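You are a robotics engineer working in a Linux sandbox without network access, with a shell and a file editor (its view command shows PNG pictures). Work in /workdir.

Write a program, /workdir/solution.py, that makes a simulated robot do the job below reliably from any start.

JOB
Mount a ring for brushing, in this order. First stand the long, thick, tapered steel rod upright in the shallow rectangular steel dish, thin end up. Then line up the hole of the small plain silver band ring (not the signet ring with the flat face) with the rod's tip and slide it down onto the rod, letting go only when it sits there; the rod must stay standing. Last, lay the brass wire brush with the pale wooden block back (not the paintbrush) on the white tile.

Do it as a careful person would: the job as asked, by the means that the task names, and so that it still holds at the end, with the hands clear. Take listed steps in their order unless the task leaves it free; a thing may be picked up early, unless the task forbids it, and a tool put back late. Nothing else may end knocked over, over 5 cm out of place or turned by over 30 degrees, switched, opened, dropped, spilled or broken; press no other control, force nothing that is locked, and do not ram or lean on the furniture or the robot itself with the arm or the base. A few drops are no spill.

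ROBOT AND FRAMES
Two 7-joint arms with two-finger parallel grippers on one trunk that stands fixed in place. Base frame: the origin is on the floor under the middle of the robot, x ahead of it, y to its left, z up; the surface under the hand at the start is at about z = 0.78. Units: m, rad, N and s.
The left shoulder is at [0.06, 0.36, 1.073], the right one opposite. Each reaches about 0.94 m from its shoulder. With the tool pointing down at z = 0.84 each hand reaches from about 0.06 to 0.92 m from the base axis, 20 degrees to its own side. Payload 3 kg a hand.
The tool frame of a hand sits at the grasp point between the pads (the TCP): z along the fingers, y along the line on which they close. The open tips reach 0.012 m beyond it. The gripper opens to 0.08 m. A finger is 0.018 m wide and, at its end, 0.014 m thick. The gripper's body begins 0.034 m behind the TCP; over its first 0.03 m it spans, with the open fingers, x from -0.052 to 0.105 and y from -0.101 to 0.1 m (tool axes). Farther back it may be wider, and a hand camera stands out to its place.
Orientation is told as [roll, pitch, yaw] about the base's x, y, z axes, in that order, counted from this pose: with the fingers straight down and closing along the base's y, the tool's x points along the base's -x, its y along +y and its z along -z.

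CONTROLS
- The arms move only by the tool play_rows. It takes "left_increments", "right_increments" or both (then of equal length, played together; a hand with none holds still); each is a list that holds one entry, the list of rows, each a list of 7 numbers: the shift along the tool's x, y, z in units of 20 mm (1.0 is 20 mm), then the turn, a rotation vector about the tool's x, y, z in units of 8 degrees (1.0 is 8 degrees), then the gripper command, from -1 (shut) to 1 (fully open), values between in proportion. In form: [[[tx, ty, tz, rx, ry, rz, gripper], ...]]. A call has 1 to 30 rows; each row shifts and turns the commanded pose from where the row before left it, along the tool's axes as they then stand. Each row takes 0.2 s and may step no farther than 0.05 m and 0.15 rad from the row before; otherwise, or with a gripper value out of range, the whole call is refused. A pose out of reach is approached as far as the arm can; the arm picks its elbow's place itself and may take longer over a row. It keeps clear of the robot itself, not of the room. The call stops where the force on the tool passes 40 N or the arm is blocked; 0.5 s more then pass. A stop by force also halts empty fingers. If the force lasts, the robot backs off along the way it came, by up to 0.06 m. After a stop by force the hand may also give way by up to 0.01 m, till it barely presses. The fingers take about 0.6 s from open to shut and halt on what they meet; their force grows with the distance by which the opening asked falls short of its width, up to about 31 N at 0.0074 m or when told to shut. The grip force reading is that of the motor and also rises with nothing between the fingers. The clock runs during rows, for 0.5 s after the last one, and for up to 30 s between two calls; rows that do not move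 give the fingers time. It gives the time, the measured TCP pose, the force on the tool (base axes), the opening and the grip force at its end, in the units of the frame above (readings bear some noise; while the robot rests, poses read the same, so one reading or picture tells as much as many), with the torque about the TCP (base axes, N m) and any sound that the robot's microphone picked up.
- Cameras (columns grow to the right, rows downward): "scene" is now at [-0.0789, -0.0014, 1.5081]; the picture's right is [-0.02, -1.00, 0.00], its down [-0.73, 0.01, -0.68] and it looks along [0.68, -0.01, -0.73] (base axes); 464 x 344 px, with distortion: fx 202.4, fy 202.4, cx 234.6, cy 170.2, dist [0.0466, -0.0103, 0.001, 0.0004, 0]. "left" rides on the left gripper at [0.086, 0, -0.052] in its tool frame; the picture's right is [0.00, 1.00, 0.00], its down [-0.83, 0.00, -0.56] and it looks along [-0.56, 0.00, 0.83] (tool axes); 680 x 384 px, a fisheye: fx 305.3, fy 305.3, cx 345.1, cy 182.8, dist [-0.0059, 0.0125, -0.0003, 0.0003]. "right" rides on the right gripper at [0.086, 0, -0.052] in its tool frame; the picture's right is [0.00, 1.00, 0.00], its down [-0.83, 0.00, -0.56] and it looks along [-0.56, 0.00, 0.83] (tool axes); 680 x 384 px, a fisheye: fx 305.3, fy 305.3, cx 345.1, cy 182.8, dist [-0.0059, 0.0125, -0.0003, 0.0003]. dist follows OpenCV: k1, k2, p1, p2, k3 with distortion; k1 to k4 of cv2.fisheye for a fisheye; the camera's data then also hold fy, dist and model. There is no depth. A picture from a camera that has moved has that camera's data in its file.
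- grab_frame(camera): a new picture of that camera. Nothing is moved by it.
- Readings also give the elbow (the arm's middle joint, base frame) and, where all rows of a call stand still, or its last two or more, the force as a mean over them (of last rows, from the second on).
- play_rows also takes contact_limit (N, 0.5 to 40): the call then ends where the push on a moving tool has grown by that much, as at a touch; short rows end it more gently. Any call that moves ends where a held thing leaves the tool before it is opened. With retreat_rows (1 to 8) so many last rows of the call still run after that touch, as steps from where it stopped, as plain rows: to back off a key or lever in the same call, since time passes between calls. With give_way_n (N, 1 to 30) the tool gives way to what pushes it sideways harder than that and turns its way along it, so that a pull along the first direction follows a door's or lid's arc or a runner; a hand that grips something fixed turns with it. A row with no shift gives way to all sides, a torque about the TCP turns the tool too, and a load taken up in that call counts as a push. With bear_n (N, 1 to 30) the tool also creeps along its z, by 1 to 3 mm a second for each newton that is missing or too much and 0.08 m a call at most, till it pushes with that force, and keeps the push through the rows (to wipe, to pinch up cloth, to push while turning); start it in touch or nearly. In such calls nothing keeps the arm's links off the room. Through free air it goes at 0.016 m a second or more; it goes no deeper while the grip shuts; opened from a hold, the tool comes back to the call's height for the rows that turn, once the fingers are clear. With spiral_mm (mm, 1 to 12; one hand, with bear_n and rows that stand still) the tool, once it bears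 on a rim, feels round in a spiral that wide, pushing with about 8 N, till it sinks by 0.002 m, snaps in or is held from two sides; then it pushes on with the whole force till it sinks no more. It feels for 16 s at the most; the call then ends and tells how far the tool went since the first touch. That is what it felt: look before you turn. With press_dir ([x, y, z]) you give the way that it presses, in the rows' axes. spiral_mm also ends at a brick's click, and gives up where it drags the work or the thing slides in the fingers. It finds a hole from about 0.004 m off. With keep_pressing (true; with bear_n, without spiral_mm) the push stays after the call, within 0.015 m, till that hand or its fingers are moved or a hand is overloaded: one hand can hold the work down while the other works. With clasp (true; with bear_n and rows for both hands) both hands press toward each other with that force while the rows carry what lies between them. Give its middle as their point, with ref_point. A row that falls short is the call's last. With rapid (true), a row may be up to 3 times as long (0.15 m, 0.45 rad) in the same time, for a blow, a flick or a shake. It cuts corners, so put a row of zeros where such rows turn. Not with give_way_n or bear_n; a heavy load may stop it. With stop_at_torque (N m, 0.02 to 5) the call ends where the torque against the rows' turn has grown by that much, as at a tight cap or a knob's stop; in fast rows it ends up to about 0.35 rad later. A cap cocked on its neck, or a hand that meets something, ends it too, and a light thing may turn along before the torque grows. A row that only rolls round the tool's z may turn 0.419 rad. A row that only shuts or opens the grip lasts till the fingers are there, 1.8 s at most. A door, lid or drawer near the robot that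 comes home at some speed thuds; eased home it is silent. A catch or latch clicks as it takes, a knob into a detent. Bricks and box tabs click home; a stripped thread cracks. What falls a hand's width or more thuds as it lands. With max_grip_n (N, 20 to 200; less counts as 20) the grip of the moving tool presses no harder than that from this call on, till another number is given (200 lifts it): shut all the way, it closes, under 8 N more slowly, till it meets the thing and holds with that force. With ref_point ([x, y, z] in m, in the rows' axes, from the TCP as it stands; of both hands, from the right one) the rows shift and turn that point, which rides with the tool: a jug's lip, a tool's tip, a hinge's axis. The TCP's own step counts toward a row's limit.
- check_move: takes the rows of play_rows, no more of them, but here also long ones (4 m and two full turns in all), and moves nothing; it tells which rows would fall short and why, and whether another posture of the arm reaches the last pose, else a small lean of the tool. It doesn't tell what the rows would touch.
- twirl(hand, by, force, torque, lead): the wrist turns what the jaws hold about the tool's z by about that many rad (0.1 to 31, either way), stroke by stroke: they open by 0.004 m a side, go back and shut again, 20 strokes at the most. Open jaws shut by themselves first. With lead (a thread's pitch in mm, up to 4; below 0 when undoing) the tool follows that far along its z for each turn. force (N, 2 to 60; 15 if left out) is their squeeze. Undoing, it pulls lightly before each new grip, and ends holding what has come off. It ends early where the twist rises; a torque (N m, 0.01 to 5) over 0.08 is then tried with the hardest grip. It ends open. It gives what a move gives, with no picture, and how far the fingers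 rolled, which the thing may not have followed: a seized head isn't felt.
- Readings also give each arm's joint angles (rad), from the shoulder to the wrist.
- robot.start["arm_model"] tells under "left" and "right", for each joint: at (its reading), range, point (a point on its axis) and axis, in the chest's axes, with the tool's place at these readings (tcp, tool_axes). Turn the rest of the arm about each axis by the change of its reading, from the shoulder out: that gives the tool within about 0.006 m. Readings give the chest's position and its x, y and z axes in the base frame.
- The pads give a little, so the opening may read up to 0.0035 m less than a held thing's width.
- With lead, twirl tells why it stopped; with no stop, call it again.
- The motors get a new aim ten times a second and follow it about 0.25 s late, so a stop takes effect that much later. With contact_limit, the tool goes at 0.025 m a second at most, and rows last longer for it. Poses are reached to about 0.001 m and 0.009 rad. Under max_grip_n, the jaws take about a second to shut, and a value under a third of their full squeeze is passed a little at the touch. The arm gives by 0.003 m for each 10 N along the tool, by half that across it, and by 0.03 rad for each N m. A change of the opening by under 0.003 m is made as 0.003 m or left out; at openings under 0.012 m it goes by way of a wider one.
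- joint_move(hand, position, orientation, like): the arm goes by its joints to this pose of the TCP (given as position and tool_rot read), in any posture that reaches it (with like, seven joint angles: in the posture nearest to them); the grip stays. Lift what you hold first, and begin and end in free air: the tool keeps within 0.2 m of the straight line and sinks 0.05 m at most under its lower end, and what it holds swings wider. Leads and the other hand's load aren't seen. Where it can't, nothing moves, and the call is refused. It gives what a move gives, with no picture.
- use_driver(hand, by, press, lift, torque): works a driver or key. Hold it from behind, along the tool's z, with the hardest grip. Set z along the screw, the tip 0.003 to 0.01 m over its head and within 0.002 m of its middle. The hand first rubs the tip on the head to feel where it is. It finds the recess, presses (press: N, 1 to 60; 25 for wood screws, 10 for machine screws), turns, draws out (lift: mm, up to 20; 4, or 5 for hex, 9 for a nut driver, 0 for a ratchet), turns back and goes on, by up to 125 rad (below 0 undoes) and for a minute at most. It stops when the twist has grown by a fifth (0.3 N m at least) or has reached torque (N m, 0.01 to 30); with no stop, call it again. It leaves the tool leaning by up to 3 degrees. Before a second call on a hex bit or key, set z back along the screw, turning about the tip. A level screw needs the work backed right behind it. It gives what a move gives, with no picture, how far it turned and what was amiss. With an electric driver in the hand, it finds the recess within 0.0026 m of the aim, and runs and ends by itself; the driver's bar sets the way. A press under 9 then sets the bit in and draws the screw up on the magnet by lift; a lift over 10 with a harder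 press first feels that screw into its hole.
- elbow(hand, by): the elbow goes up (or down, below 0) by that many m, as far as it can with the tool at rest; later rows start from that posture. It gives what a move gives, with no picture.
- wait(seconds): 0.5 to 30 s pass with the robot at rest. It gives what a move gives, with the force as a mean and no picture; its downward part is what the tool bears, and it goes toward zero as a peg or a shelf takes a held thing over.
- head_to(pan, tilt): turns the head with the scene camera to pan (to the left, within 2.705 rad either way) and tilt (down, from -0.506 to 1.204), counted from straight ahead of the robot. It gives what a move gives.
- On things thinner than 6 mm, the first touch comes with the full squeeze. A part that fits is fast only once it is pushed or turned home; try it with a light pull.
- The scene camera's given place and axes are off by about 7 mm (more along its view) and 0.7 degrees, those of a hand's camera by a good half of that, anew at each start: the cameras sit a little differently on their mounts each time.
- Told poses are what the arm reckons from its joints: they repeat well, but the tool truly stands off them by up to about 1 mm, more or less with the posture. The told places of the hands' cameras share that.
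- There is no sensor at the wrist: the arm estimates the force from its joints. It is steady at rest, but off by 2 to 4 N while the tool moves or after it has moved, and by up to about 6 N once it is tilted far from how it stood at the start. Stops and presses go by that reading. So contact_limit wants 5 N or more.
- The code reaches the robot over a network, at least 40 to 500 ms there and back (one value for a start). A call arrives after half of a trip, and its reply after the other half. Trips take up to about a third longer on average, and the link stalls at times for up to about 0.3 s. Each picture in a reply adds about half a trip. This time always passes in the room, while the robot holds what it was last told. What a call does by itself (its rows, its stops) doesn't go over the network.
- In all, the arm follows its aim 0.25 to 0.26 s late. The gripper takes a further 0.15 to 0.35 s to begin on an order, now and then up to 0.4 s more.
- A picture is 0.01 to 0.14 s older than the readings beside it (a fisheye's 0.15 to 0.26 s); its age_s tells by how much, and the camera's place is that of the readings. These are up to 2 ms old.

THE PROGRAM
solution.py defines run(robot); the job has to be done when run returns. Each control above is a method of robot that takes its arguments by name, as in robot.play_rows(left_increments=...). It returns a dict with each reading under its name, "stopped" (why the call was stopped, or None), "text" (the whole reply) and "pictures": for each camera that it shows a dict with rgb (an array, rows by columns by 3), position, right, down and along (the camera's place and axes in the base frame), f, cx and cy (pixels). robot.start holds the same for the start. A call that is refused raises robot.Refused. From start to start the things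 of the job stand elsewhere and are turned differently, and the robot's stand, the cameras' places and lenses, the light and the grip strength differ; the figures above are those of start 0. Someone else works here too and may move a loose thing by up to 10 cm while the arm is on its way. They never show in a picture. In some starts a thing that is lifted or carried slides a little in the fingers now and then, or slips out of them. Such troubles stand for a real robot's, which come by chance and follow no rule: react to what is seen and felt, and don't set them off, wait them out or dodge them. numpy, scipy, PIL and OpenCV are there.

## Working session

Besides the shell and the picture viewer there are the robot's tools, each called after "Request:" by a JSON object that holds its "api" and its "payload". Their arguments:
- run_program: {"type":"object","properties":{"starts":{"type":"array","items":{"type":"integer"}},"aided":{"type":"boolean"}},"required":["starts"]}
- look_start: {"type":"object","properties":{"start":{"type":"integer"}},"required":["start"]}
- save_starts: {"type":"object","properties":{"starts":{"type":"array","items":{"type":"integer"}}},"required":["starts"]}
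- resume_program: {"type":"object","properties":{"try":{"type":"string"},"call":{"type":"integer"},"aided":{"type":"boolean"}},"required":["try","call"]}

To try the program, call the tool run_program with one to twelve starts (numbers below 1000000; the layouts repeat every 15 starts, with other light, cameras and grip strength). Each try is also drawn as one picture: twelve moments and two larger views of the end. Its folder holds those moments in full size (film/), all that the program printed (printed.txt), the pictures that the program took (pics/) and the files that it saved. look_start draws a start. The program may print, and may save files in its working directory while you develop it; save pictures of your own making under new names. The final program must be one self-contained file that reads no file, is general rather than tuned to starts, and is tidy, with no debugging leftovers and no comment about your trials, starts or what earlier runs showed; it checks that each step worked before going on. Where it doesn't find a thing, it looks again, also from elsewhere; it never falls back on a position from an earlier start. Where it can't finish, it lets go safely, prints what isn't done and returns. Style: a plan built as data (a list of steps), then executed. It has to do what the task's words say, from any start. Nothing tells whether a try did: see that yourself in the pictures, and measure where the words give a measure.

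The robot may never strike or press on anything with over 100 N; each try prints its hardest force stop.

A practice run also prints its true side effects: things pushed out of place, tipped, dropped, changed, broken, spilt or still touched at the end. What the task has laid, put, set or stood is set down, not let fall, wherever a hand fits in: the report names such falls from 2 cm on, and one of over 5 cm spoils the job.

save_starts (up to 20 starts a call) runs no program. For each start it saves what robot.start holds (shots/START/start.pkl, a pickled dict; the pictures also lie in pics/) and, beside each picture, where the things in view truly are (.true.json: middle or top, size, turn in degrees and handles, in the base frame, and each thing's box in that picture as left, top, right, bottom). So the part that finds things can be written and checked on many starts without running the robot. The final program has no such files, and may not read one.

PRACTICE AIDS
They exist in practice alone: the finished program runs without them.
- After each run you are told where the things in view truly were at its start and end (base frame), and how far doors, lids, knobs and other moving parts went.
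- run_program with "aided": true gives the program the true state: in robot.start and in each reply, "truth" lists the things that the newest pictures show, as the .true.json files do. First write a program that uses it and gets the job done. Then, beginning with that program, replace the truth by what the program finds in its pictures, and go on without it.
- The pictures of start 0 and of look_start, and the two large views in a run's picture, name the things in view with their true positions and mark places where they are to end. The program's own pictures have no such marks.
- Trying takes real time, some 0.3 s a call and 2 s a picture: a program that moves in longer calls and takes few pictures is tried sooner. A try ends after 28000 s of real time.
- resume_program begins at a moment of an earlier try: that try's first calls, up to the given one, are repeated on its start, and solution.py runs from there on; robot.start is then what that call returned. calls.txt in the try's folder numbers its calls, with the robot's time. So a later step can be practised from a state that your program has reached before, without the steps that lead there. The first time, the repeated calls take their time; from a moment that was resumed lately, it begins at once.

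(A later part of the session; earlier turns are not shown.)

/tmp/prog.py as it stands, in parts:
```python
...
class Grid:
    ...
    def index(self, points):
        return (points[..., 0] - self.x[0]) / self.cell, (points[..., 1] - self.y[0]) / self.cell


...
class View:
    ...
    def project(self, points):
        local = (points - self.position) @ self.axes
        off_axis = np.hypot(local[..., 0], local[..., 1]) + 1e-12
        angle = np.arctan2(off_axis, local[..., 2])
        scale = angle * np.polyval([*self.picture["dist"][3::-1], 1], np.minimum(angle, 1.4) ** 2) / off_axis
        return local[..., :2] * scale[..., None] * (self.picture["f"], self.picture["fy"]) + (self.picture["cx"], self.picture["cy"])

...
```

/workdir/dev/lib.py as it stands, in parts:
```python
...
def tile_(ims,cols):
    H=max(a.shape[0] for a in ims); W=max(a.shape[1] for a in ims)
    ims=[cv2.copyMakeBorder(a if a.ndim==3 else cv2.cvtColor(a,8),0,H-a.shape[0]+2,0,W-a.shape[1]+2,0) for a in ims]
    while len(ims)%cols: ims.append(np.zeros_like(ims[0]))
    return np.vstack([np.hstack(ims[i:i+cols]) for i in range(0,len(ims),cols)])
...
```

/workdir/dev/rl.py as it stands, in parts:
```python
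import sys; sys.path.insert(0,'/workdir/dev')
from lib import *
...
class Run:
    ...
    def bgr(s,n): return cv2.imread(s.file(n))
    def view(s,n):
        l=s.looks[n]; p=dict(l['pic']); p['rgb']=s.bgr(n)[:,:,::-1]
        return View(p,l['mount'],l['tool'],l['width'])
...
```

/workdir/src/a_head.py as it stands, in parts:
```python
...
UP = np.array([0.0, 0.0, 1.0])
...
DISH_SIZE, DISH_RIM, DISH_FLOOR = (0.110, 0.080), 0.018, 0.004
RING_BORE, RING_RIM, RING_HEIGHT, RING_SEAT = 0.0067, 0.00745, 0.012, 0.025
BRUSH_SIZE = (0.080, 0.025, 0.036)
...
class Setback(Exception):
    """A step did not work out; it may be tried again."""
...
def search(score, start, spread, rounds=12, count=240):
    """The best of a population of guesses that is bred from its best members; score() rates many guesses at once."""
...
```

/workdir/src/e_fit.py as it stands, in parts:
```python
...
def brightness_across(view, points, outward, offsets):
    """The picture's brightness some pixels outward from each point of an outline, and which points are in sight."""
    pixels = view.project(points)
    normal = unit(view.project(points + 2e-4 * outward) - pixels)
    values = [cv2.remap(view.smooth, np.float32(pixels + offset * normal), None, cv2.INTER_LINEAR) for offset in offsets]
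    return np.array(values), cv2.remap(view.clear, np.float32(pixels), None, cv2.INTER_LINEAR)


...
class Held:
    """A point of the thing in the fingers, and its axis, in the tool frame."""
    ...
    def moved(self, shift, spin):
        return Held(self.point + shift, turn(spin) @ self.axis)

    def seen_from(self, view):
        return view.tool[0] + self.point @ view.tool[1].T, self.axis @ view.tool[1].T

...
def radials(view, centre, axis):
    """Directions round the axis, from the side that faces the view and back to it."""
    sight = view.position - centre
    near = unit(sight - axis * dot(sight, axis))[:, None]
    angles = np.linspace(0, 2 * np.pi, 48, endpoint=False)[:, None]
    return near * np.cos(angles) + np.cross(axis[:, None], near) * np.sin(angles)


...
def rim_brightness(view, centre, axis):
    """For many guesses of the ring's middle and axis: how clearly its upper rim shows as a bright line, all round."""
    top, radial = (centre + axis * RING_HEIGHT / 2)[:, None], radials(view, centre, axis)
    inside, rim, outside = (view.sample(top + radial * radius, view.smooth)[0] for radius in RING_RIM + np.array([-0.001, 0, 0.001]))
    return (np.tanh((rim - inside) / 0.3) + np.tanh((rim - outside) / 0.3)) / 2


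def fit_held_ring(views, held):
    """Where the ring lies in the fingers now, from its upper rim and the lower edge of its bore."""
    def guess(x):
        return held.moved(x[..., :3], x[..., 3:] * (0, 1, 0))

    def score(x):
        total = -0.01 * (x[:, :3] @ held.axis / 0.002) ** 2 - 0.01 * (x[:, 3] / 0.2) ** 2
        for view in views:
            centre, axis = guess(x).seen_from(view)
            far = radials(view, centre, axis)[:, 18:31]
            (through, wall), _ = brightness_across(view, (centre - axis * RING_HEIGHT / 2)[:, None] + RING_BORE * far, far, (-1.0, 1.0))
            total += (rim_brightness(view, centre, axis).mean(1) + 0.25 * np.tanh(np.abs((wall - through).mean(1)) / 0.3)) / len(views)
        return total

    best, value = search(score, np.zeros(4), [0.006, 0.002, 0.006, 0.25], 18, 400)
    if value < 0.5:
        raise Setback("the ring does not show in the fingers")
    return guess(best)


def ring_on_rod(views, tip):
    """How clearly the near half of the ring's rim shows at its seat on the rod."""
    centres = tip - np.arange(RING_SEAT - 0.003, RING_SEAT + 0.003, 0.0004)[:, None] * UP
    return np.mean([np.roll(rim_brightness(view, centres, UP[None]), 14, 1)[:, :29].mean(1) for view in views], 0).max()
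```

Request:
{"api": "run_program", "payload": {"starts": [4,7,30,31], "aided": true}}

```text
start 4: the program ran to its end; ended at 317 s after 211 calls; force stops 0; side effects: none; picture: runs/015_start4/film.png
truly, at the start (base frame, m): ring mandrel middle [0.679, 0.034, 0.789], turned 152.0 degrees; done dish top [0.658, -0.37, 0.784], turned 51.0 degrees; plain band ring middle [0.213, 0.094, 0.786], turned 2.0 degrees; brass wire brush middle [0.241, -0.224, 0.798], turned -165.0 degrees; white tile top [0.295, 0.143, 0.786], turned -94.0 degrees; square needle file middle [0.489, -0.254, 0.783], turned -92.0 degrees; round needle file middle [0.467, -0.246, 0.783], turned -89.0 degrees; polishing mop middle [0.52, 0.283, 0.888], turned to -0.0 degrees (shut 0.0, open 360.0); flat needle file middle [0.445, -0.238, 0.783], turned -86.0 degrees; round-nose pliers handle middle [0.464, -0.411, 0.783], turned to 0.0 degrees (shut 0.0, open 28.0); round-nose pliers middle [0.47, -0.423, 0.784], turned 6.0 degrees; flat-nose pliers middle [0.35, -0.228, 0.784], turned 9.0 degrees; flat-nose pliers handle middle [0.35, -0.217, 0.783], turned to 0.0 degrees (shut 0.0, open 28.0); steel dish middle [0.658, -0.37, 0.789], turned 51.0 degrees; tweezers arm middle [0.296, -0.251, 0.784], turned to 0.0 degrees (shut 0.0, open 4.0); steel tweezers middle [0.304, -0.247, 0.784], turned -1.0 degrees
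truly, at the end (base frame, m): ring mandrel middle [0.659, -0.37, 0.894], turned -104.0 degrees; done dish top [0.658, -0.37, 0.784], turned 51.0 degrees; plain band ring middle [0.659, -0.37, 0.979], turned -92.0 degrees; brass wire brush middle [0.298, 0.146, 0.805], turned -175.0 degrees; white tile top [0.295, 0.143, 0.786], turned -94.0 degrees; bath lid middle [0.469, -0.79, 0.908], turned to -0.0 degrees (shut 0.0, open 105.0); steel bench block middle [0.365, -0.53, 0.79], turned -82.0 degrees; scale tare button middle [0.439, -0.615, 0.799], slid to -0.0 (shut 0.0, open 0.002); bench polisher middle [0.52, 0.42, 0.859], turned -90.0 degrees; ultrasonic bath middle [0.47, -0.79, 0.842], turned -90.0 degrees; bench polisher plug middle [0.62, 0.637, 0.885], turned 0.0 degrees; soldering brick middle [0.281, -0.364, 0.798], turned -90.0 degrees; scale middle [0.525, -0.56, 0.789], turned -90.0 degrees; bath switch middle [0.41, -0.84, 0.816], turned to 13.0 degrees (shut 13.0, open -13.0); rouge bar middle [0.37, 0.37, 0.791], turned -75.0 degrees; polisher switch middle [0.456, 0.385, 0.809], turned to 13.0 degrees (shut 13.0, open -13.0)
truly, parts that move: polishing mop turns from 0 (shut) to 360 (open) degrees: -0 at the start, -0 to -0 on the way, -0 at the end; round-nose pliers handle turns from 0 (shut) to 28 (open) degrees: 0 at the start, 0 to 0 on the way, 0 at the end; flat-nose pliers handle turns from 0 (shut) to 28 (open) degrees: 0 at the start, 0 to 0 on the way, 0 at the end; tweezers arm turns from 0 (shut) to 4 (open) degrees: 0 at the start, 0 to 0 on the way, 0 at the end; polisher switch turns from 13 (shut) to -13 (open) degrees: 13 at the start, 13 to 13 on the way, 13 at the end; scale tare button slides from 0 (shut) to 2 (open) mm: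 -0 at the start, -0 to -0 on the way, -0 at the end; bath lid turns from 0 (shut) to 105 (open) degrees: -0 at the start, -0 to -0 on the way, -0 at the end; catch drawer slides from 0 (shut) to 270 (open) mm: 0 at the start, 0 to 0 on the way, 0 at the end
END clock 316.6

start 7: the program ran to its end; ended at 333 s after 204 calls; force stops 1, the hardest at 47 N; side effects: none; picture: runs/015_start7/film.png
truly, at the start (base frame, m): ring mandrel middle [0.632, 0.008, 0.789], turned 117.0 degrees; done dish top [0.612, -0.192, 0.784], turned 117.0 degrees; plain band ring middle [0.39, -0.132, 0.786], turned 55.0 degrees; brass wire brush middle [0.241, -0.224, 0.798], turned -165.0 degrees; white tile top [0.295, 0.143, 0.786], turned -94.0 degrees; polishing mop middle [0.52, 0.283, 0.888], turned to -0.0 degrees (shut 0.0, open 360.0); fine emery stick middle [0.454, 0.199, 0.783], turned -89.0 degrees; coarse emery stick middle [0.428, 0.199, 0.783], turned -93.0 degrees; pink plastic bowl middle [0.505, -0.015, 0.8], turned -90.0 degrees; borax cake middle [0.505, -0.015, 0.794], turned -90.0 degrees; bench polisher middle [0.52, 0.42, 0.859], turned -90.0 degrees; polisher switch middle [0.456, 0.385, 0.809], turned to 13.0 degrees (shut 13.0, open -13.0); white tile offcut middle [0.301, 0.144, 0.783], turned -90.0 degrees; square needle file middle [0.489, -0.254, 0.783], turned -92.0 degrees; round needle file middle [0.467, -0.246, 0.783], turned -89.0 degrees; round-nose pliers handle middle [0.464, -0.411, 0.783], turned to 0.0 degrees (shut 0.0, open 28.0)
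truly, at the end (base frame, m): ring mandrel middle [0.612, -0.193, 0.894], turned 151.0 degrees; done dish top [0.612, -0.192, 0.784], turned 117.0 degrees; brass wire brush middle [0.299, 0.146, 0.805], turned -176.0 degrees; white tile top [0.295, 0.143, 0.786], turned -94.0 degrees; bath lid middle [0.469, -0.79, 0.908], turned to -0.0 degrees (shut 0.0, open 105.0); steel bench block middle [0.365, -0.53, 0.79], turned -82.0 degrees; scale tare button middle [0.439, -0.615, 0.799], slid to -0.0 (shut 0.0, open 0.002); bench polisher middle [0.52, 0.42, 0.859], turned -90.0 degrees; ultrasonic bath middle [0.47, -0.79, 0.842], turned -90.0 degrees; bench polisher plug middle [0.62, 0.637, 0.885], turned 0.0 degrees; soldering brick middle [0.281, -0.364, 0.798], turned -90.0 degrees; scale middle [0.525, -0.56, 0.789], turned -90.0 degrees; bath switch middle [0.41, -0.84, 0.816], turned to 13.0 degrees (shut 13.0, open -13.0); rouge bar middle [0.37, 0.37, 0.791], turned -75.0 degrees; polisher switch middle [0.456, 0.385, 0.809], turned to 13.0 degrees (shut 13.0, open -13.0); round-nose pliers middle [0.47, -0.423, 0.784], turned 6.0 degrees
truly, parts that move: polishing mop turns from 0 (shut) to 360 (open) degrees: -0 at the start, -0 to -0 on the way, -0 at the end; polisher switch turns from 13 (shut) to -13 (open) degrees: 13 at the start, 13 to 13 on the way, 13 at the end; round-nose pliers handle turns from 0 (shut) to 28 (open) degrees: 0 at the start, 0 to 0 on the way, 0 at the end; flat-nose pliers handle turns from 0 (shut) to 28 (open) degrees: 0 at the start, 0 to 0 on the way, 0 at the end; tweezers arm turns from 0 (shut) to 4 (open) degrees: 0 at the start, 0 to 0 on the way, 0 at the end; scale tare button slides from 0 (shut) to 2 (open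) mm: -0 at the start, -0 to -0 on the way, -0 at the end; bath lid turns from 0 (shut) to 105 (open) degrees: -0 at the start, -0 to -0 on the way, -0 at the end; catch drawer slides from 0 (shut) to 270 (open) mm: 0 at the start, 0 to 0 on the way, 0 at the end
END clock 333.0

start 30: the program ran to its end; ended at 262 s after 204 calls; force stops 0; side effects: none; picture: runs/015_start30/film.png
truly, at the start (base frame, m): ring mandrel middle [0.669, 0.069, 0.789], turned -118.0 degrees; done dish top [0.664, -0.157, 0.784], turned 144.0 degrees; plain band ring middle [0.401, 0.166, 0.786], turned 73.0 degrees; brass wire brush middle [0.241, -0.224, 0.798], turned -165.0 degrees; white tile top [0.295, 0.143, 0.786], turned -94.0 degrees; polishing mop middle [0.52, 0.283, 0.888], turned to -0.0 degrees (shut 0.0, open 360.0); bench polisher middle [0.52, 0.42, 0.859], turned -90.0 degrees; square needle file middle [0.489, -0.254, 0.783], turned -92.0 degrees; round needle file middle [0.467, -0.246, 0.783], turned -89.0 degrees; flat needle file middle [0.445, -0.238, 0.783], turned -86.0 degrees; polisher switch middle [0.456, 0.385, 0.809], turned to 13.0 degrees (shut 13.0, open -13.0); flat-nose pliers middle [0.35, -0.228, 0.784], turned 9.0 degrees; flat-nose pliers handle middle [0.35, -0.217, 0.783], turned to 0.0 degrees (shut 0.0, open 28.0); fine emery stick middle [0.454, 0.199, 0.783], turned -89.0 degrees; steel dish middle [0.664, -0.157, 0.789], turned 144.0 degrees; pink plastic bowl middle [0.505, -0.015, 0.8], turned -90.0 degrees
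truly, at the end (base frame, m): ring mandrel middle [0.662, -0.158, 0.894], turned 18.0 degrees; done dish top [0.664, -0.157, 0.784], turned 144.0 degrees; brass wire brush middle [0.299, 0.146, 0.805], turned 4.0 degrees; white tile top [0.295, 0.143, 0.786], turned -94.0 degrees; bath lid middle [0.469, -0.79, 0.908], turned to -0.0 degrees (shut 0.0, open 105.0); steel bench block middle [0.365, -0.53, 0.79], turned -82.0 degrees; scale tare button middle [0.439, -0.615, 0.799], slid to -0.0 (shut 0.0, open 0.002); bench polisher middle [0.52, 0.42, 0.859], turned -90.0 degrees; ultrasonic bath middle [0.47, -0.79, 0.842], turned -90.0 degrees; bench polisher plug middle [0.62, 0.637, 0.885], turned 0.0 degrees; soldering brick middle [0.281, -0.364, 0.798], turned -90.0 degrees; scale middle [0.525, -0.56, 0.789], turned -90.0 degrees; bath switch middle [0.41, -0.84, 0.816], turned to 13.0 degrees (shut 13.0, open -13.0); rouge bar middle [0.37, 0.37, 0.791], turned -75.0 degrees; polisher switch middle [0.456, 0.385, 0.809], turned to 13.0 degrees (shut 13.0, open -13.0); round-nose pliers middle [0.47, -0.423, 0.784], turned 6.0 degrees
truly, parts that move: polishing mop turns from 0 (shut) to 360 (open) degrees: -0 at the start, -0 to -0 on the way, -0 at the end; polisher switch turns from 13 (shut) to -13 (open) degrees: 13 at the start, 13 to 13 on the way, 13 at the end; flat-nose pliers handle turns from 0 (shut) to 28 (open) degrees: 0 at the start, 0 to 0 on the way, 0 at the end; round-nose pliers handle turns from 0 (shut) to 28 (open) degrees: 0 at the start, 0 to 0 on the way, 0 at the end; scale tare button slides from 0 (shut) to 2 (open) mm: -0 at the start, -0 to -0 on the way, -0 at the end; tweezers arm turns from 0 (shut) to 4 (open) degrees: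 0 at the start, 0 to 0 on the way, 0 at the end; bath lid turns from 0 (shut) to 105 (open) degrees: -0 at the start, -0 to -0 on the way, -0 at the end; catch drawer slides from 0 (shut) to 270 (open) mm: 0 at the start, 0 to 0 on the way, 0 at the end
END clock 261.9

start 31: the program ran to its end; ended at 298 s after 201 calls; force stops 0; side effects: none; picture: runs/015_start31/film.png
truly, at the start (base frame, m): ring mandrel middle [0.635, 0.089, 0.79], turned 87.0 degrees; done dish top [0.648, -0.292, 0.784], turned -45.0 degrees; plain band ring middle [0.324, 0.091, 0.786], turned -77.0 degrees; brass wire brush middle [0.241, -0.224, 0.798], turned -165.0 degrees; white tile top [0.295, 0.143, 0.786], turned -94.0 degrees; polishing mop middle [0.52, 0.283, 0.888], turned to -0.0 degrees (shut 0.0, open 360.0); square needle file middle [0.489, -0.254, 0.783], turned -92.0 degrees; round needle file middle [0.467, -0.246, 0.783], turned -89.0 degrees; bench polisher middle [0.52, 0.42, 0.859], turned -90.0 degrees; flat needle file middle [0.445, -0.238, 0.783], turned -86.0 degrees; polisher switch middle [0.456, 0.385, 0.809], turned to 13.0 degrees (shut 13.0, open -13.0); flat-nose pliers middle [0.35, -0.228, 0.784], turned 9.0 degrees; flat-nose pliers handle middle [0.35, -0.217, 0.783], turned to 0.0 degrees (shut 0.0, open 28.0); fine emery stick middle [0.454, 0.199, 0.783], turned -89.0 degrees; steel dish middle [0.648, -0.292, 0.789], turned -45.0 degrees; coarse emery stick middle [0.428, 0.199, 0.783], turned -93.0 degrees
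truly, at the end (base frame, m): ring mandrel middle [0.649, -0.291, 0.894], turned 55.0 degrees; done dish top [0.648, -0.292, 0.784], turned -45.0 degrees; plain band ring middle [0.649, -0.291, 0.979], turned -88.0 degrees; brass wire brush middle [0.298, 0.146, 0.805], turned -176.0 degrees; white tile top [0.295, 0.143, 0.786], turned -94.0 degrees; bath lid middle [0.469, -0.79, 0.908], turned to -0.0 degrees (shut 0.0, open 105.0); steel bench block middle [0.365, -0.53, 0.79], turned -82.0 degrees; scale tare button middle [0.439, -0.615, 0.799], slid to -0.0 (shut 0.0, open 0.002); bench polisher middle [0.52, 0.42, 0.859], turned -90.0 degrees; ultrasonic bath middle [0.47, -0.79, 0.842], turned -90.0 degrees; bench polisher plug middle [0.62, 0.637, 0.885], turned 0.0 degrees; soldering brick middle [0.281, -0.364, 0.798], turned -90.0 degrees; scale middle [0.525, -0.56, 0.789], turned -90.0 degrees; bath switch middle [0.41, -0.84, 0.816], turned to 13.0 degrees (shut 13.0, open -13.0); rouge bar middle [0.37, 0.37, 0.791], turned -75.0 degrees; polisher switch middle [0.456, 0.385, 0.809], turned to 13.0 degrees (shut 13.0, open -13.0)
truly, parts that move: polishing mop turns from 0 (shut) to 360 (open) degrees: -0 at the start, -0 to -0 on the way, -0 at the end; polisher switch turns from 13 (shut) to -13 (open) degrees: 13 at the start, 13 to 13 on the way, 13 at the end; flat-nose pliers handle turns from 0 (shut) to 28 (open) degrees: 0 at the start, 0 to 0 on the way, 0 at the end; round-nose pliers handle turns from 0 (shut) to 28 (open) degrees: 0 at the start, 0 to 0 on the way, 0 at the end; scale tare button slides from 0 (shut) to 2 (open) mm: -0 at the start, -0 to -0 on the way, -0 at the end; tweezers arm turns from 0 (shut) to 4 (open)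 degrees: 0 at the start, 0 to 0 on the way, 0 at the end; bath lid turns from 0 (shut) to 105 (open) degrees: -0 at the start, -0 to -0 on the way, -0 at the end; catch drawer slides from 0 (shut) to 270 (open) mm: 0 at the start, 0 to 0 on the way, 0 at the end
END clock 298.2
```

```bash
cd /workdir; for s in 4 7; do echo == $s; cut -c1-200 runs/015_start$s/log.txt | tail -n +9; done; for s in 30 31; do echo == $s; grep -E "STOP|SETB|fit_held|score|ring_on|fit_stand|brush|tile" runs/015_start$s/log.txt | grep -v "  look"| cut -c1-200; done
```

```text
== 4
   locate brush -> Found([ 0.2415 -0.2241  0.816 ] yaw15.4 s0.98) 2.6s
   go Route(right m0.19 d0.2 az152 q[ 0.49  0.81  0.06  1.24  0.14  1.2  -2.17]) clock 105.4
  look 18 call 97 take_rod [0.6756 0.0349 0.9144] w 0.08 {'rod': ([0.679, 0.034, 0.789], 9, 152.0)}
  look 19 call 101 take_rod [0.6752 0.0355 0.8295] w 0.0499 {'rod': ([0.679, 0.034, 0.789], 9, 152.0)}
   fit_lying_rod  -> Found([0.662  0.0413 0.7898] yaw331.5 s0.51) 0.6s
   go Route(right m-0.14 d5.41 az-50 q[ 0.27  0.34  0.05  1.99 -1.13  0.84 -1.14]) clock 163.7
  look 20 call 111 stand_rod [ 0.6932 -0.2419  0.9703] w 0.0205 {'rod': ([0.705, -0.255, 0.977], 45, 131.0)}
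   locate dish -> Found([ 0.6573 -0.3697  0.798 ] yaw51.0 s1.26) 0.3s
  look 21 call 114 stand_rod [ 0.6543 -0.3656  0.9404] w 0.0205 {'rod': ([0.661, -0.373, 0.956], 80, 133.0)}
     score 0.70 [-0.0014  0.0015 -0.2081 -0.0107]
   fit_held_rod  -> Held([-0.6112  1.1359  3.9084] [ 0.9989 -0.0058  0.0466]) 0.4s
  STOP call 116 play_rows stopped in row 19 (right hand): the force on the tool changed by as much as was asked; the [([0.6568, -0.3665, 0.8766], [1.5, -0.4, -0.1], 0.0205)]
  look 22 call 118 stand_rod [ 0.6569 -0.3665  0.8769] w 0.0205 {'rod': ([0.661, -0.372, 0.894], 91, -49.0)}
     score 0.76 [-0.0008  0.0015 -0.1722 -0.0109]
   fit_held_rod  -> Held([-0.5184  1.1572  4.4781] [ 0.9999 -0.006   0.0107]) 0.4s
  STOP call 121 play_rows stopped in row 19 (right hand): the force on the tool changed by as much as was asked; the [([0.6557, -0.365, 0.877], [0.9, 0.1, -0.4], 0.0205)]
  look 23 call 123 stand_rod [ 0.6559 -0.3649  0.8773] w 0.0205 {'rod': ([0.661, -0.371, 0.894], 89, 138.0)}
     score 0.75 [-0.      0.0014 -0.1642 -0.01  ]
   fit_held_rod  -> Held([-0.3885  1.0931  5.275 ] [ 1.     -0.0051  0.0027]) 0.3s
  look 24 call 128 stand_rod [ 0.5978 -0.2967  0.8764] w 0.0698 {'rod': ([0.659, -0.37, 0.894], 90, 57.0)}
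  look 25 call 131 stand_rod [ 0.5793 -0.2741  0.9765] w 0.0698 {'rod': ([0.659, -0.37, 0.894], 90, 57.0)}
   locate dish -> Found([ 0.6564 -0.3696  0.798 ] yaw51.3 s1.06) 0.5s
   fit_standing_rod  -> ([ 0.6584 -0.3706  1.0031], 0.764) 0.7s
   go Route(right m0.52 d0.78 az160 q[0.81 0.27 0.21 2.33 0.9  0.97 0.68]) clock 202.3
  look 26 call 140 take_ring [0.2142 0.0929 0.8469] w 0.0295 {'ring': ([0.213, 0.094, 0.786], 0, 2.0)}
   locate ring -> Found([0.2129 0.0931 0.792 ] yaw21.6 s1.33) 0.0s
  look 27 call 143 take_ring [0.2133 0.0936 0.8166] w 0.0295 {'ring': ([0.213, 0.094, 0.786], 0, 2.0)}
   locate ring -> Found([0.2121 0.0928 0.792 ] yaw19.7 s1.20) 0.0s
   go Route(right m-0.07 d1.22 az70 q[-0.19  0.   -0.05  2.22  0.93  1.06  1.14]) clock 228.5
  look 28 call 155 line_up_ring [ 0.6021 -0.3805  1.0508] w 0.0155 {'ring': ([0.602, -0.381, 1.04], 1, -91.0)}
  look 29 call 158 line_up_ring [ 0.6418 -0.4162  1.0505] w 0.0155 {'ring': ([0.642, -0.417, 1.04], 1, -92.0)}
  look 30 call 161 line_up_ring [ 0.6962 -0.4148  1.0502] w 0.0155 {'ring': ([0.696, -0.415, 1.039], 1, -92.0)}
   fit_standing_rod  -> ([ 0.658  -0.3707  1.0037], 0.716) 0.6s
     score 0.77 [-0.0023  0.0004 -0.0008 -0.0228]
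   fit_held_ring  -> Held([-10.1355  -0.347    7.1508] [ 0.7221  0.0007 -0.6918]) 0.5s
  look 31 call 171 line_up_ring [ 0.6595 -0.3688  1.0273] w 0.0155 {'ring': ([0.66, -0.369, 1.017], 2, -92.0)}
     score 0.84 [-0.0004 -0.0001  0.      0.0011]
   fit_held_ring  -> Held([-10.5061  -0.4322   7.1928] [ 0.7213  0.0007 -0.6926]) 0.2s
  STOP call 172 play_rows stopped in row 22 (right hand): the force on the tool changed by as much as was asked; the [([0.6597, -0.3687, 0.9899], [-0.8, -2.0, 3.8], 0.0155)]
  look 32 call 176 mount_ring [ 0.6393 -0.4244  0.9899] w 0.0446 {'ring': ([0.659, -0.37, 0.979], 2, -92.0)}
  look 33 call 179 mount_ring [ 0.6321 -0.4434  1.0497] w 0.0446 {'ring': ([0.659, -0.37, 0.979], 2, -92.0)}
   fit_standing_rod  -> ([ 0.6576 -0.3716  1.0057], 0.757) 0.4s
   ring_on_rod  -> 0.872 0.0s
   go Route(left m-0.52 d3.14 az-165 q[ 1.33  0.42 -0.06  1.98  0.04  0.73  1.51]) clock 267.9
  look 34 call 190 take_brush [ 0.2413 -0.224   0.8552] w 0.0499 {'brush': ([0.241, -0.224, 0.798], 0, -165.0)}
   locate brush -> Found([ 0.2423 -0.2228  0.816 ] yaw14.3 s0.51) 0.1s
   go Route(left m-0.84 d3.14 az-176 q[-0.28 -0.64  1.24  2.9   0.98  0.75  0.13]) clock 292.5
  look 35 call 202 lay_brush [0.2984 0.1458 0.8862] w 0.022 {'brush': ([0.297, 0.145, 0.874], 1, -175.0)}
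   locate tile -> Found([0.3001 0.1469 0.786 ] yaw5.2 s0.77) 0.3s
  STOP call 204 play_rows stopped in row 10 (left hand): the force on the tool changed by as much as was asked; the  [([0.2987, 0.1462, 0.8168], [-0.7, 1.0, -0.3], 0.022)]
  look 36 call 208 lay_brush [0.2976 0.1465 0.9372] w 0.0601 {'brush': ([0.298, 0.146, 0.805], 0, -175.0)}
   locate brush -> Found([0.2985 0.1459 0.822 ] yaw5.3 s0.43) 0.1s
END clock 316.6
== 7
   locate brush -> Found([ 0.2421 -0.2246  0.816 ] yaw15.2 s0.95) 2.4s
   go Route(right m0.30 d0.2 az116 q[ 0.36  0.57  0.2   1.69  0.12  0.88 -1.58]) clock 117.2
  look 18 call 96 take_rod [0.6308 0.01   0.9148] w 0.0799 {'rod': ([0.632, 0.008, 0.789], 9, 117.0)}
  look 19 call 100 take_rod [0.6303 0.01   0.8298] w 0.05 {'rod': ([0.632, 0.008, 0.789], 9, 117.0)}
   fit_lying_rod  -> Found([0.6293 0.011  0.7898] yaw296.3 s0.47) 0.5s
   go Route(right m-0.18 d1.4 az80 q[-0.1   0.42  0.04  1.85  0.96  1.02  1.09]) clock 176.4
  look 20 call 112 stand_rod [ 0.7079 -0.2876  0.9704] w 0.0197 {'rod': ([0.709, -0.281, 0.97], 56, -100.0)}
   locate dish -> Found([ 0.6124 -0.194   0.798 ] yaw116.3 s1.21) 0.3s
  look 21 call 115 stand_rod [ 0.6122 -0.2001  0.9402] w 0.0197 {'rod': ([0.613, -0.195, 0.943], 90, -105.0)}
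     score 0.76 [-0.0018  0.0006  0.0012 -0.006 ]
   fit_held_rod  -> Held([-0.6402  0.1954  3.9201] [ 0.9863 -0.0015 -0.165 ]) 0.5s
  STOP call 117 play_rows stopped in row 16 (right hand): the force on the tool changed by as much as was asked; the [([0.6119, -0.1977, 0.8911], [1.6, -1.5, -3.6], 0.0197)]
  look 22 call 119 stand_rod [ 0.612  -0.1977  0.8913] w 0.0197 {'rod': ([0.613, -0.192, 0.894], 90, -148.0)}
     score 0.74 [-0.0003  0.0005  0.0124 -0.0027]
   fit_held_rod  -> Held([-0.4024  0.0328  5.3523] [ 0.9844  0.0017 -0.176 ]) 0.4s
  look 23 call 124 stand_rod [ 0.5956 -0.2865  0.891 ] w 0.0697 {'rod': ([0.612, -0.193, 0.894], 90, 147.0)}
  look 24 call 127 stand_rod [ 0.5903 -0.3161  0.9911] w 0.0697 {'rod': ([0.612, -0.193, 0.894], 90, 147.0)}
   locate dish -> Found([ 0.6121 -0.1944  0.798 ] yaw116.4 s1.10) 0.3s
   fit_standing_rod  -> ([ 0.6124 -0.1937  1.0033], 0.823) 0.4s
   go Route(right m1.09 d0.78 az130 q[0.16 0.13 0.19 2.52 0.85 1.02 0.56]) clock 210.9
  look 25 call 134 take_ring [ 0.3907 -0.1336  0.8463] w 0.0296 {'ring': ([0.39, -0.132, 0.786], 0, 55.0)}
   locate ring -> Found([ 0.3894 -0.1333  0.792 ] yaw-34.3 s1.24) 0.0s
  look 26 call 137 take_ring [ 0.3893 -0.1339  0.8166] w 0.0296 {'ring': ([0.39, -0.132, 0.786], 0, 55.0)}
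   locate ring -> Found([ 0.3899 -0.1328  0.792 ] yaw-14.8 s1.18) 0.0s
   go Route(right m-0.05 d1.57 az90 q[ 0.05 -0.04  0.    2.26  0.91  1.1   1.11]) clock 236.9
  look 27 call 148 line_up_ring [ 0.5627 -0.2225  1.0496] w 0.0153 {'ring': ([0.563, -0.222, 1.039], 0, 15.0)}
  look 28 call 151 line_up_ring [ 0.612  -0.2423  1.0496] w 0.0153 {'ring': ([0.612, -0.242, 1.039], 0, 15.0)}
  look 29 call 154 line_up_ring [ 0.6621 -0.2214  1.0498] w 0.0153 {'ring': ([0.662, -0.221, 1.039], 0, 15.0)}
   fit_standing_rod  -> ([ 0.6124 -0.1944  1.0041], 0.717) 0.8s
     score 0.54 [-0.0028 -0.0005 -0.0001 -0.0554]
   fit_held_ring  -> Held([-10.4037  -0.0066   7.3833] [ 0.7416 -0.0021 -0.6709]) 0.5s
  look 30 call 164 line_up_ring [ 0.6132 -0.1936  1.0286] w 0.0153 {'ring': ([0.613, -0.193, 1.018], 3, 15.0)}
     score 0.60 [-0.0026 -0.0005  0.0019  0.047 ]
   fit_held_ring  -> Held([-13.0084  -0.5061   9.2981] [ 0.7092 -0.0021 -0.705 ]) 0.2s
  STOP call 165 play_rows stopped in row 22 (right hand): the force on the tool changed by as much as was asked; the [([0.613, -0.1943, 0.9915], [0.9, -2.7, -2.6], 0.0153)]
  look 31 call 169 mount_ring [ 0.6124 -0.2541  0.9911] w 0.0452 {'ring': ([0.612, -0.193, 0.979], 2, 16.0)}
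  look 32 call 172 mount_ring [ 0.6121 -0.274   1.0517] w 0.0452 {'ring': ([0.612, -0.193, 0.979], 2, 16.0)}
   fit_standing_rod  -> ([ 0.6123 -0.1956  1.0062], 0.760) 0.6s
   ring_on_rod  -> 0.920 0.0s
   go Route(left m-0.40 d3.14 az-165 q[ 1.33  0.43 -0.07  1.98  0.04  0.74  1.51]) clock 279.4
  look 33 call 183 take_brush [ 0.2424 -0.2246  0.8555] w 0.05 {'brush': ([0.241, -0.224, 0.798], 0, -165.0)}
   locate brush -> Found([ 0.2423 -0.2232  0.816 ] yaw13.2 s0.49) 0.1s
   go Route(left m-1.26 d3.14 az-177 q[-0.18 -0.52  1.12  2.91  0.83  0.65  0.22]) clock 307.4
  look 34 call 195 lay_brush [0.2995 0.1456 0.8868] w 0.0221 {'brush': ([0.298, 0.146, 0.874], 0, -176.0)}
   locate tile -> Found([0.301  0.1467 0.786 ] yaw3.9 s0.81) 0.4s
  STOP call 197 play_rows stopped in row 10 (left hand): the force on the tool passed its limit at 47 N (the reading [([0.3, 0.1455, 0.8167], [-0.4, 1.0, 0.1], 0.0221)]
  look 35 call 201 lay_brush [0.2996 0.1459 0.937 ] w 0.0602 {'brush': ([0.299, 0.146, 0.805], 0, -176.0)}
   locate brush -> Found([0.2995 0.1454 0.822 ] yaw4.3 s0.42) 0.1s
END clock 333.0
== 30
   find_tile  -> (Found([0.2993 0.1459 0.786 ] yaw4.1 s1.00), tile) 1.6s
   locate brush -> None 0.7s
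   locate brush -> Found([ 0.2416 -0.2243  0.816 ] yaw15.0 s0.99) 5.8s
     score 0.73 [ 0.0012  0.0014  0.0111 -0.0005]
   fit_held_rod  -> Held([0.3423 1.3762 5.9604] [ 0.9848  0.0013 -0.1737]) 0.4s
  STOP call 112 play_rows stopped in row 17 (left hand): the force on the tool changed by as much as was asked; the  [([0.6588, -0.1577, 0.8875], [0.6, 2.2, -1.9], 0.02)]
     score 0.78 [0.0007 0.0014 0.0086 0.0001]
   fit_held_rod  -> Held([0.2627 1.406  5.478 ] [ 0.9852  0.0019 -0.1712]) 0.3s
   fit_standing_rod  -> ([ 0.6648 -0.159   1.0026], 0.798) 0.4s
   fit_standing_rod  -> ([ 0.662  -0.1591  1.0037], 0.728) 0.8s
     score 1.19 [ 0.0002  0.0021  0.0009 -0.0139]
   fit_held_ring  -> Held([-7.696   1.6865  7.9707] [ 0.7117 -0.0014 -0.7025]) 0.5s
     score 1.07 [ 0.002  -0.0004 -0.0002  0.133 ]
   fit_held_ring  -> Held([-5.7263  1.3198  7.74  ] [ 0.6122 -0.0014 -0.7907]) 0.3s
     score 1.04 [-0.0015 -0.0003 -0.0002 -0.1262]
   fit_held_ring  -> Held([-7.2248  1.0577  7.521 ] [ 0.7069 -0.0014 -0.7073]) 0.2s
     score 1.08 [ 0.0013  0.0004 -0.      0.1109]
   fit_held_ring  -> Held([-5.944   1.4651  7.472 ] [ 0.6243 -0.0014 -0.7812]) 0.2s
  STOP call 169 play_rows stopped in row 22 (left hand): the force on the tool changed by as much as was asked; the  [([0.6621, -0.1583, 0.9892], [-1.0, 1.3, 2.6], 0.0156)]
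   fit_standing_rod  -> ([ 0.6611 -0.1589  1.0047], 0.714) 0.4s
   ring_on_rod  -> 0.962 0.0s
   locate brush -> Found([ 0.2411 -0.2249  0.816 ] yaw14.8 s1.00) 0.1s
   locate tile -> Found([0.2997 0.1466 0.786 ] yaw5.3 s0.77) 0.3s
  STOP call 197 play_rows stopped in row 10 (left hand): the force on the tool changed by as much as was asked; the  [([0.2995, 0.1463, 0.8171], [-0.4, 1.0, 0.7], 0.0221)]
   locate brush -> Found([0.293  0.1454 0.822 ] yaw3.6 s0.56) 0.1s
== 31
   find_tile  -> (Found([0.2999 0.1464 0.786 ] yaw4.2 s1.00), tile) 1.4s
   locate brush -> None 0.4s
   locate brush -> Found([ 0.2429 -0.2241  0.816 ] yaw15.2 s0.98) 4.2s
     score 0.74 [ 0.0004  0.0012 -0.0066 -0.007 ]
   fit_held_rod  -> Held([0.2599 1.2175 5.1522] [ 0.988  -0.0108 -0.1543]) 0.3s
  STOP call 114 play_rows stopped in row 16 (right hand): the force on the tool changed by as much as was asked; the [([0.6455, -0.2885, 0.8903], [-0.5, -1.1, -3.8], 0.0197)]
     score 0.72 [ 0.0023  0.0013  0.018  -0.0036]
   fit_held_rod  -> Held([0.5653 1.3012 7.0266] [ 0.9839 -0.0073 -0.1785]) 0.3s
   fit_standing_rod  -> ([ 0.6497 -0.2927  1.0034], 0.847) 0.4s
   fit_standing_rod  -> ([ 0.6488 -0.2914  1.0042], 0.647) 0.7s
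     score 1.16 [-0.0006  0.0008 -0.0006 -0.0083]
   fit_held_ring  -> Held([-8.407   0.4728  6.5722] [ 0.7106  0.0021 -0.7036]) 0.4s
     score 1.20 [ 0.0006 -0.     -0.0002  0.0506]
   fit_held_ring  -> Held([-7.8517  0.4278  6.4218] [ 0.6741  0.0021 -0.7387]) 0.2s
  STOP call 162 play_rows stopped in row 21 (right hand): the force on the tool changed by as much as was asked; the [([0.6499, -0.2923, 0.9894], [0.0, -0.1, 1.0], 0.0155)]
   fit_standing_rod  -> ([ 0.6489 -0.2917  1.0027], 0.644) 0.4s
   ring_on_rod  -> 0.560 0.0s
   locate brush -> Found([ 0.2419 -0.2231  0.816 ] yaw14.3 s0.49) 0.1s
   locate tile -> Found([0.2996 0.1473 0.786 ] yaw5.4 s0.80) 0.3s
  STOP call 194 play_rows stopped in row 11 (left hand): the force on the tool changed by as much as was asked; the  [([0.2991, 0.1462, 0.8169], [0.2, 2.4, -2.1], 0.0221)]
   locate brush -> Found([0.2995 0.1459 0.822 ] yaw4.9 s0.60) 0.1s
```

```bash
cd /workdir; cat > dev/zring.py <<'E'
import sys; sys.path.insert(0,'/workdir/dev')
from rl import *
ims=[]
for d in sys.argv[1:]:
    r=Run(d); row=[]
    for c in r.calls:
        if c[0]!='fit_held_ring': continue
        h=Held(**c[2][1])
        for n in c[1][0][1]:
            v=r.view(n); cen,ax=h.seen_from(v); c0=v.project(v.tool[0]-0.01*UP).astype(int); im=r.bgr(n)
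            im=cv2.copyMakeBorder(im,50,50,50,50,0)[c0[1]+10:c0[1]+90,c0[0]+10:c0[0]+90]
            im=cv2.resize(cv2.convertScaleAbs(im,alpha=1.5),None,fx=3,fy=3,interpolation=cv2.INTER_CUBIC)
            rad=radials(v,cen[None],ax[None])[0]
            for P,col in ((cen+ax*0.006+rad[::3]*RING_RIM,(0,0,255)),(cen-ax*0.006+rad[18:31:2]*RING_BORE,(0,255,0))):
                for p in (v.project(P)-c0+40+0.5)*3-0.5: cv2.circle(im,(int(round(p[0])),int(round(p[1]))),1,col,-1)
            cv2.putText(im,'%s:%d t%s'%(d.split('start')[1],n,r.looks[n]['truth'].get('ring',{}).get('tilt')),(3,14),0,0.5,(0,255,255),1)
            row.append(im)
    ims+=(row+[np.zeros((240,240,3),np.uint8)]*6)[:6]
cv2.imwrite('/tmp/a.png',tile_(ims,6))
E
python3 dev/zring.py 015_start4 015_start7 015_start30 015_start31
```

```text
(no output)
```

View /tmp/a.png

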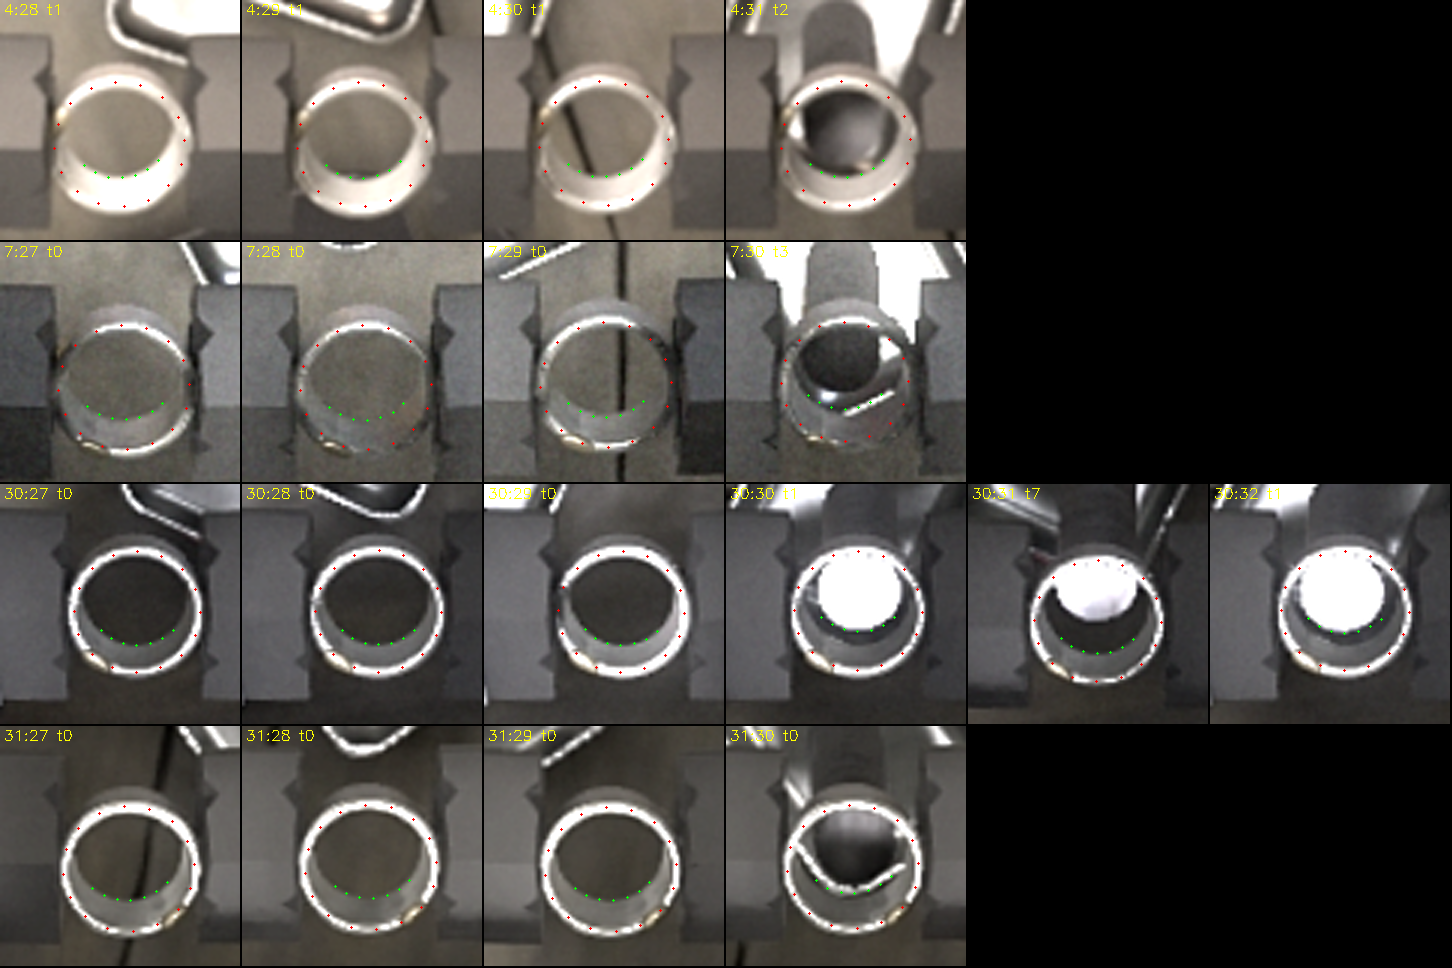

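```bash
cd /workdir; python3 - <<'E'
s=open('/workdir/src/e_fit.py').read()
old=s[s.index("def fit_held_ring"):s.index("def ring_on_rod")]
new='''def ring_score(view, centre, axis):
    """How well the ring fits: its upper rim, and the edges where its metal stands out from what is behind."""
    total, radial = rim_brightness(view, centre, axis).mean(1), radials(view, centre, axis)
    for level, radius, way, arc in ((-0.5, RING_BORE, 1, range(17, 32)), (0.5, RING_BORE, 1, range(-7, 8)), (0.5, RING_OUTSIDE, -1, range(14, 35))):
        points = (centre + axis * level * RING_HEIGHT)[:, None] + radius * radial[:, arc]
        (behind, metal), _ = brightness_across(view, points, way * radial[:, arc], (-1.0, 1.0))
        total += 0.4 * np.tanh((metal - behind) / 0.4).mean(1)
    return total


def fit_held_ring(views, held):
    """Where the ring lies in the fingers now. It counts as tilted, or as shifted along its axis, only on good evidence."""
    def guess(x):
        return held.moved(x[..., :3], x[..., 3:] * (0, 1, 0))

    def score(x):
        doubt = 0.08 * np.tanh((x[:, :3] @ held.axis / 0.002) ** 2) + 0.08 * np.tanh((x[:, 3] / 0.05) ** 2)
        return sum(ring_score(view, *guess(x).seen_from(view)) for view in views) / len(views) - doubt

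    best, value = max((search(score, np.zeros(4), [0.006, 0.002, 0.006, tilt], 18, 400) for tilt in (0.02, 0.4)), key=lambda fit: fit[1])
    if value < 0.5:
        raise Setback("the ring does not show in the fingers")
    return guess(best)


'''
s=s.replace(old,new)
open('/workdir/src/e_fit.py','w').write(s)
s=open('/workdir/src/a_head.py').read()
s=s.replace("RING_BORE, RING_RIM, RING_HEIGHT, RING_SEAT = 0.0067, 0.00745, 0.012, 0.025","RING_BORE, RING_RIM, RING_OUTSIDE, RING_HEIGHT, RING_SEAT = 0.0067, 0.00745, 0.008, 0.012, 0.025")
open('/workdir/src/a_head.py','w').write(s)
E
cat > dev/t_ring.py <<'E'
import sys; sys.path.insert(0,'/workdir/dev')
from rl import *
_s=prog.search; last=[0]
def s2(*a,**k):
    r=_s(*a,**k); last[0]=max(last[0],r[1]); return r
prog.search=s2
for d in sys.argv[1:]:
    r=Run(d)
    cs=[c for c in r.calls if c[0]=='fit_held_ring']
    if not cs: continue
    c=cs[0]; held=Held(**c[1][1][1]); ns=c[1][0][1]
    perp=np.cross((0,1,0),held.axis); B=np.array([perp,(0,1,0),held.axis])
    tr=[(np.array(r.looks[n]['truth']['ring']['centre'])-r.looks[n]['tool'][0])@r.looks[n]['tool'][1] for n in ns if 'ring' in r.looks[n]['truth']]
    print(d,'true-nominal (perp,y,axis)',(B@(np.mean(tr,0)-held.point)*1000).round(2) if tr else None,'tilt',[r.looks[n]['truth'].get('ring',{}).get('tilt') for n in ns])
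    for q in [[n] for n in ns[:3]]+[ns]:
        last[0]=0; h=fit_held_ring([r.view(n) for n in q],held)
        print('   ',(B@(h.point-held.point)*1000).round(2),'tilt %.1f'%np.degrees(np.cross(held.axis,h.axis)[1]),'%.2f'%last[0],end='')
    print()
E
python3 dev/t_ring.py 014_start16 014_start0 015_start4 015_start7 015_start30 015_start31
```

```text
014_start16 true-nominal (perp,y,axis) [ 0.71 -0.    0.42] tilt [0, 0, 0, 0, 0]
    [0.98 0.1  0.29] tilt -0.6 1.93    [0.83 0.07 0.4 ] tilt -0.8 1.90    [1.11 0.01 0.18] tilt -0.6 1.93    [0.94 0.02 0.3 ] tilt -0.6 1.91
014_start0 true-nominal (perp,y,axis) [-0.22  0.3  -0.08] tilt [0, 0, 0, 0, 0]
    [ 1.02  0.56 -0.29] tilt -0.9 1.96    [ 1.16  0.43 -0.11] tilt -0.6 2.00    [ 0.95  0.28 -0.35] tilt -0.7 1.90    [ 1.08  0.36 -0.36] tilt -0.8 1.94
015_start4 true-nominal (perp,y,axis) [0.61 0.86 0.37] tilt [1, 1, 1]
    [ 1.86  0.31 -0.06] tilt -0.4 1.44    [ 2.18  0.3  -0.06] tilt -0.3 1.48    [ 2.    0.27 -0.16] tilt -0.4 1.40    [ 1.99  0.28 -0.05] tilt -0.5 1.41
015_start7 true-nominal (perp,y,axis) [-0.52 -0.42  0.03] tilt [0, 0, 0]
    [ 1.74 -0.42 -0.24] tilt -1.9 1.21    [ 3.3  -0.58 -6.49] tilt -7.4 0.92    [ 1.52 -0.63 -1.17] tilt -1.4 1.02    [ 1.54 -0.5  -0.44] tilt -1.4 0.97
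015_start30 true-nominal (perp,y,axis) [-1.02  0.17  0.3 ] tilt [0, 0, 0]
    [-0.88  1.91  0.11] tilt -0.4 2.11    [-0.84  1.93  0.06] tilt -0.3 2.12    [-0.79  2.23 -0.17] tilt -0.2 2.04    [-0.84  2.03 -0.02] tilt -0.3 2.08
015_start31 true-nominal (perp,y,axis) [1.33 0.43 0.2 ] tilt [0, 0, 0]
    [0.95 1.02 0.09] tilt -0.3 2.04    [0.78 0.64 0.11] tilt -0.4 1.97    [0.9 0.8 0.1] tilt -0.4 2.04    [0.84 0.82 0.11] tilt -0.5 2.00
```

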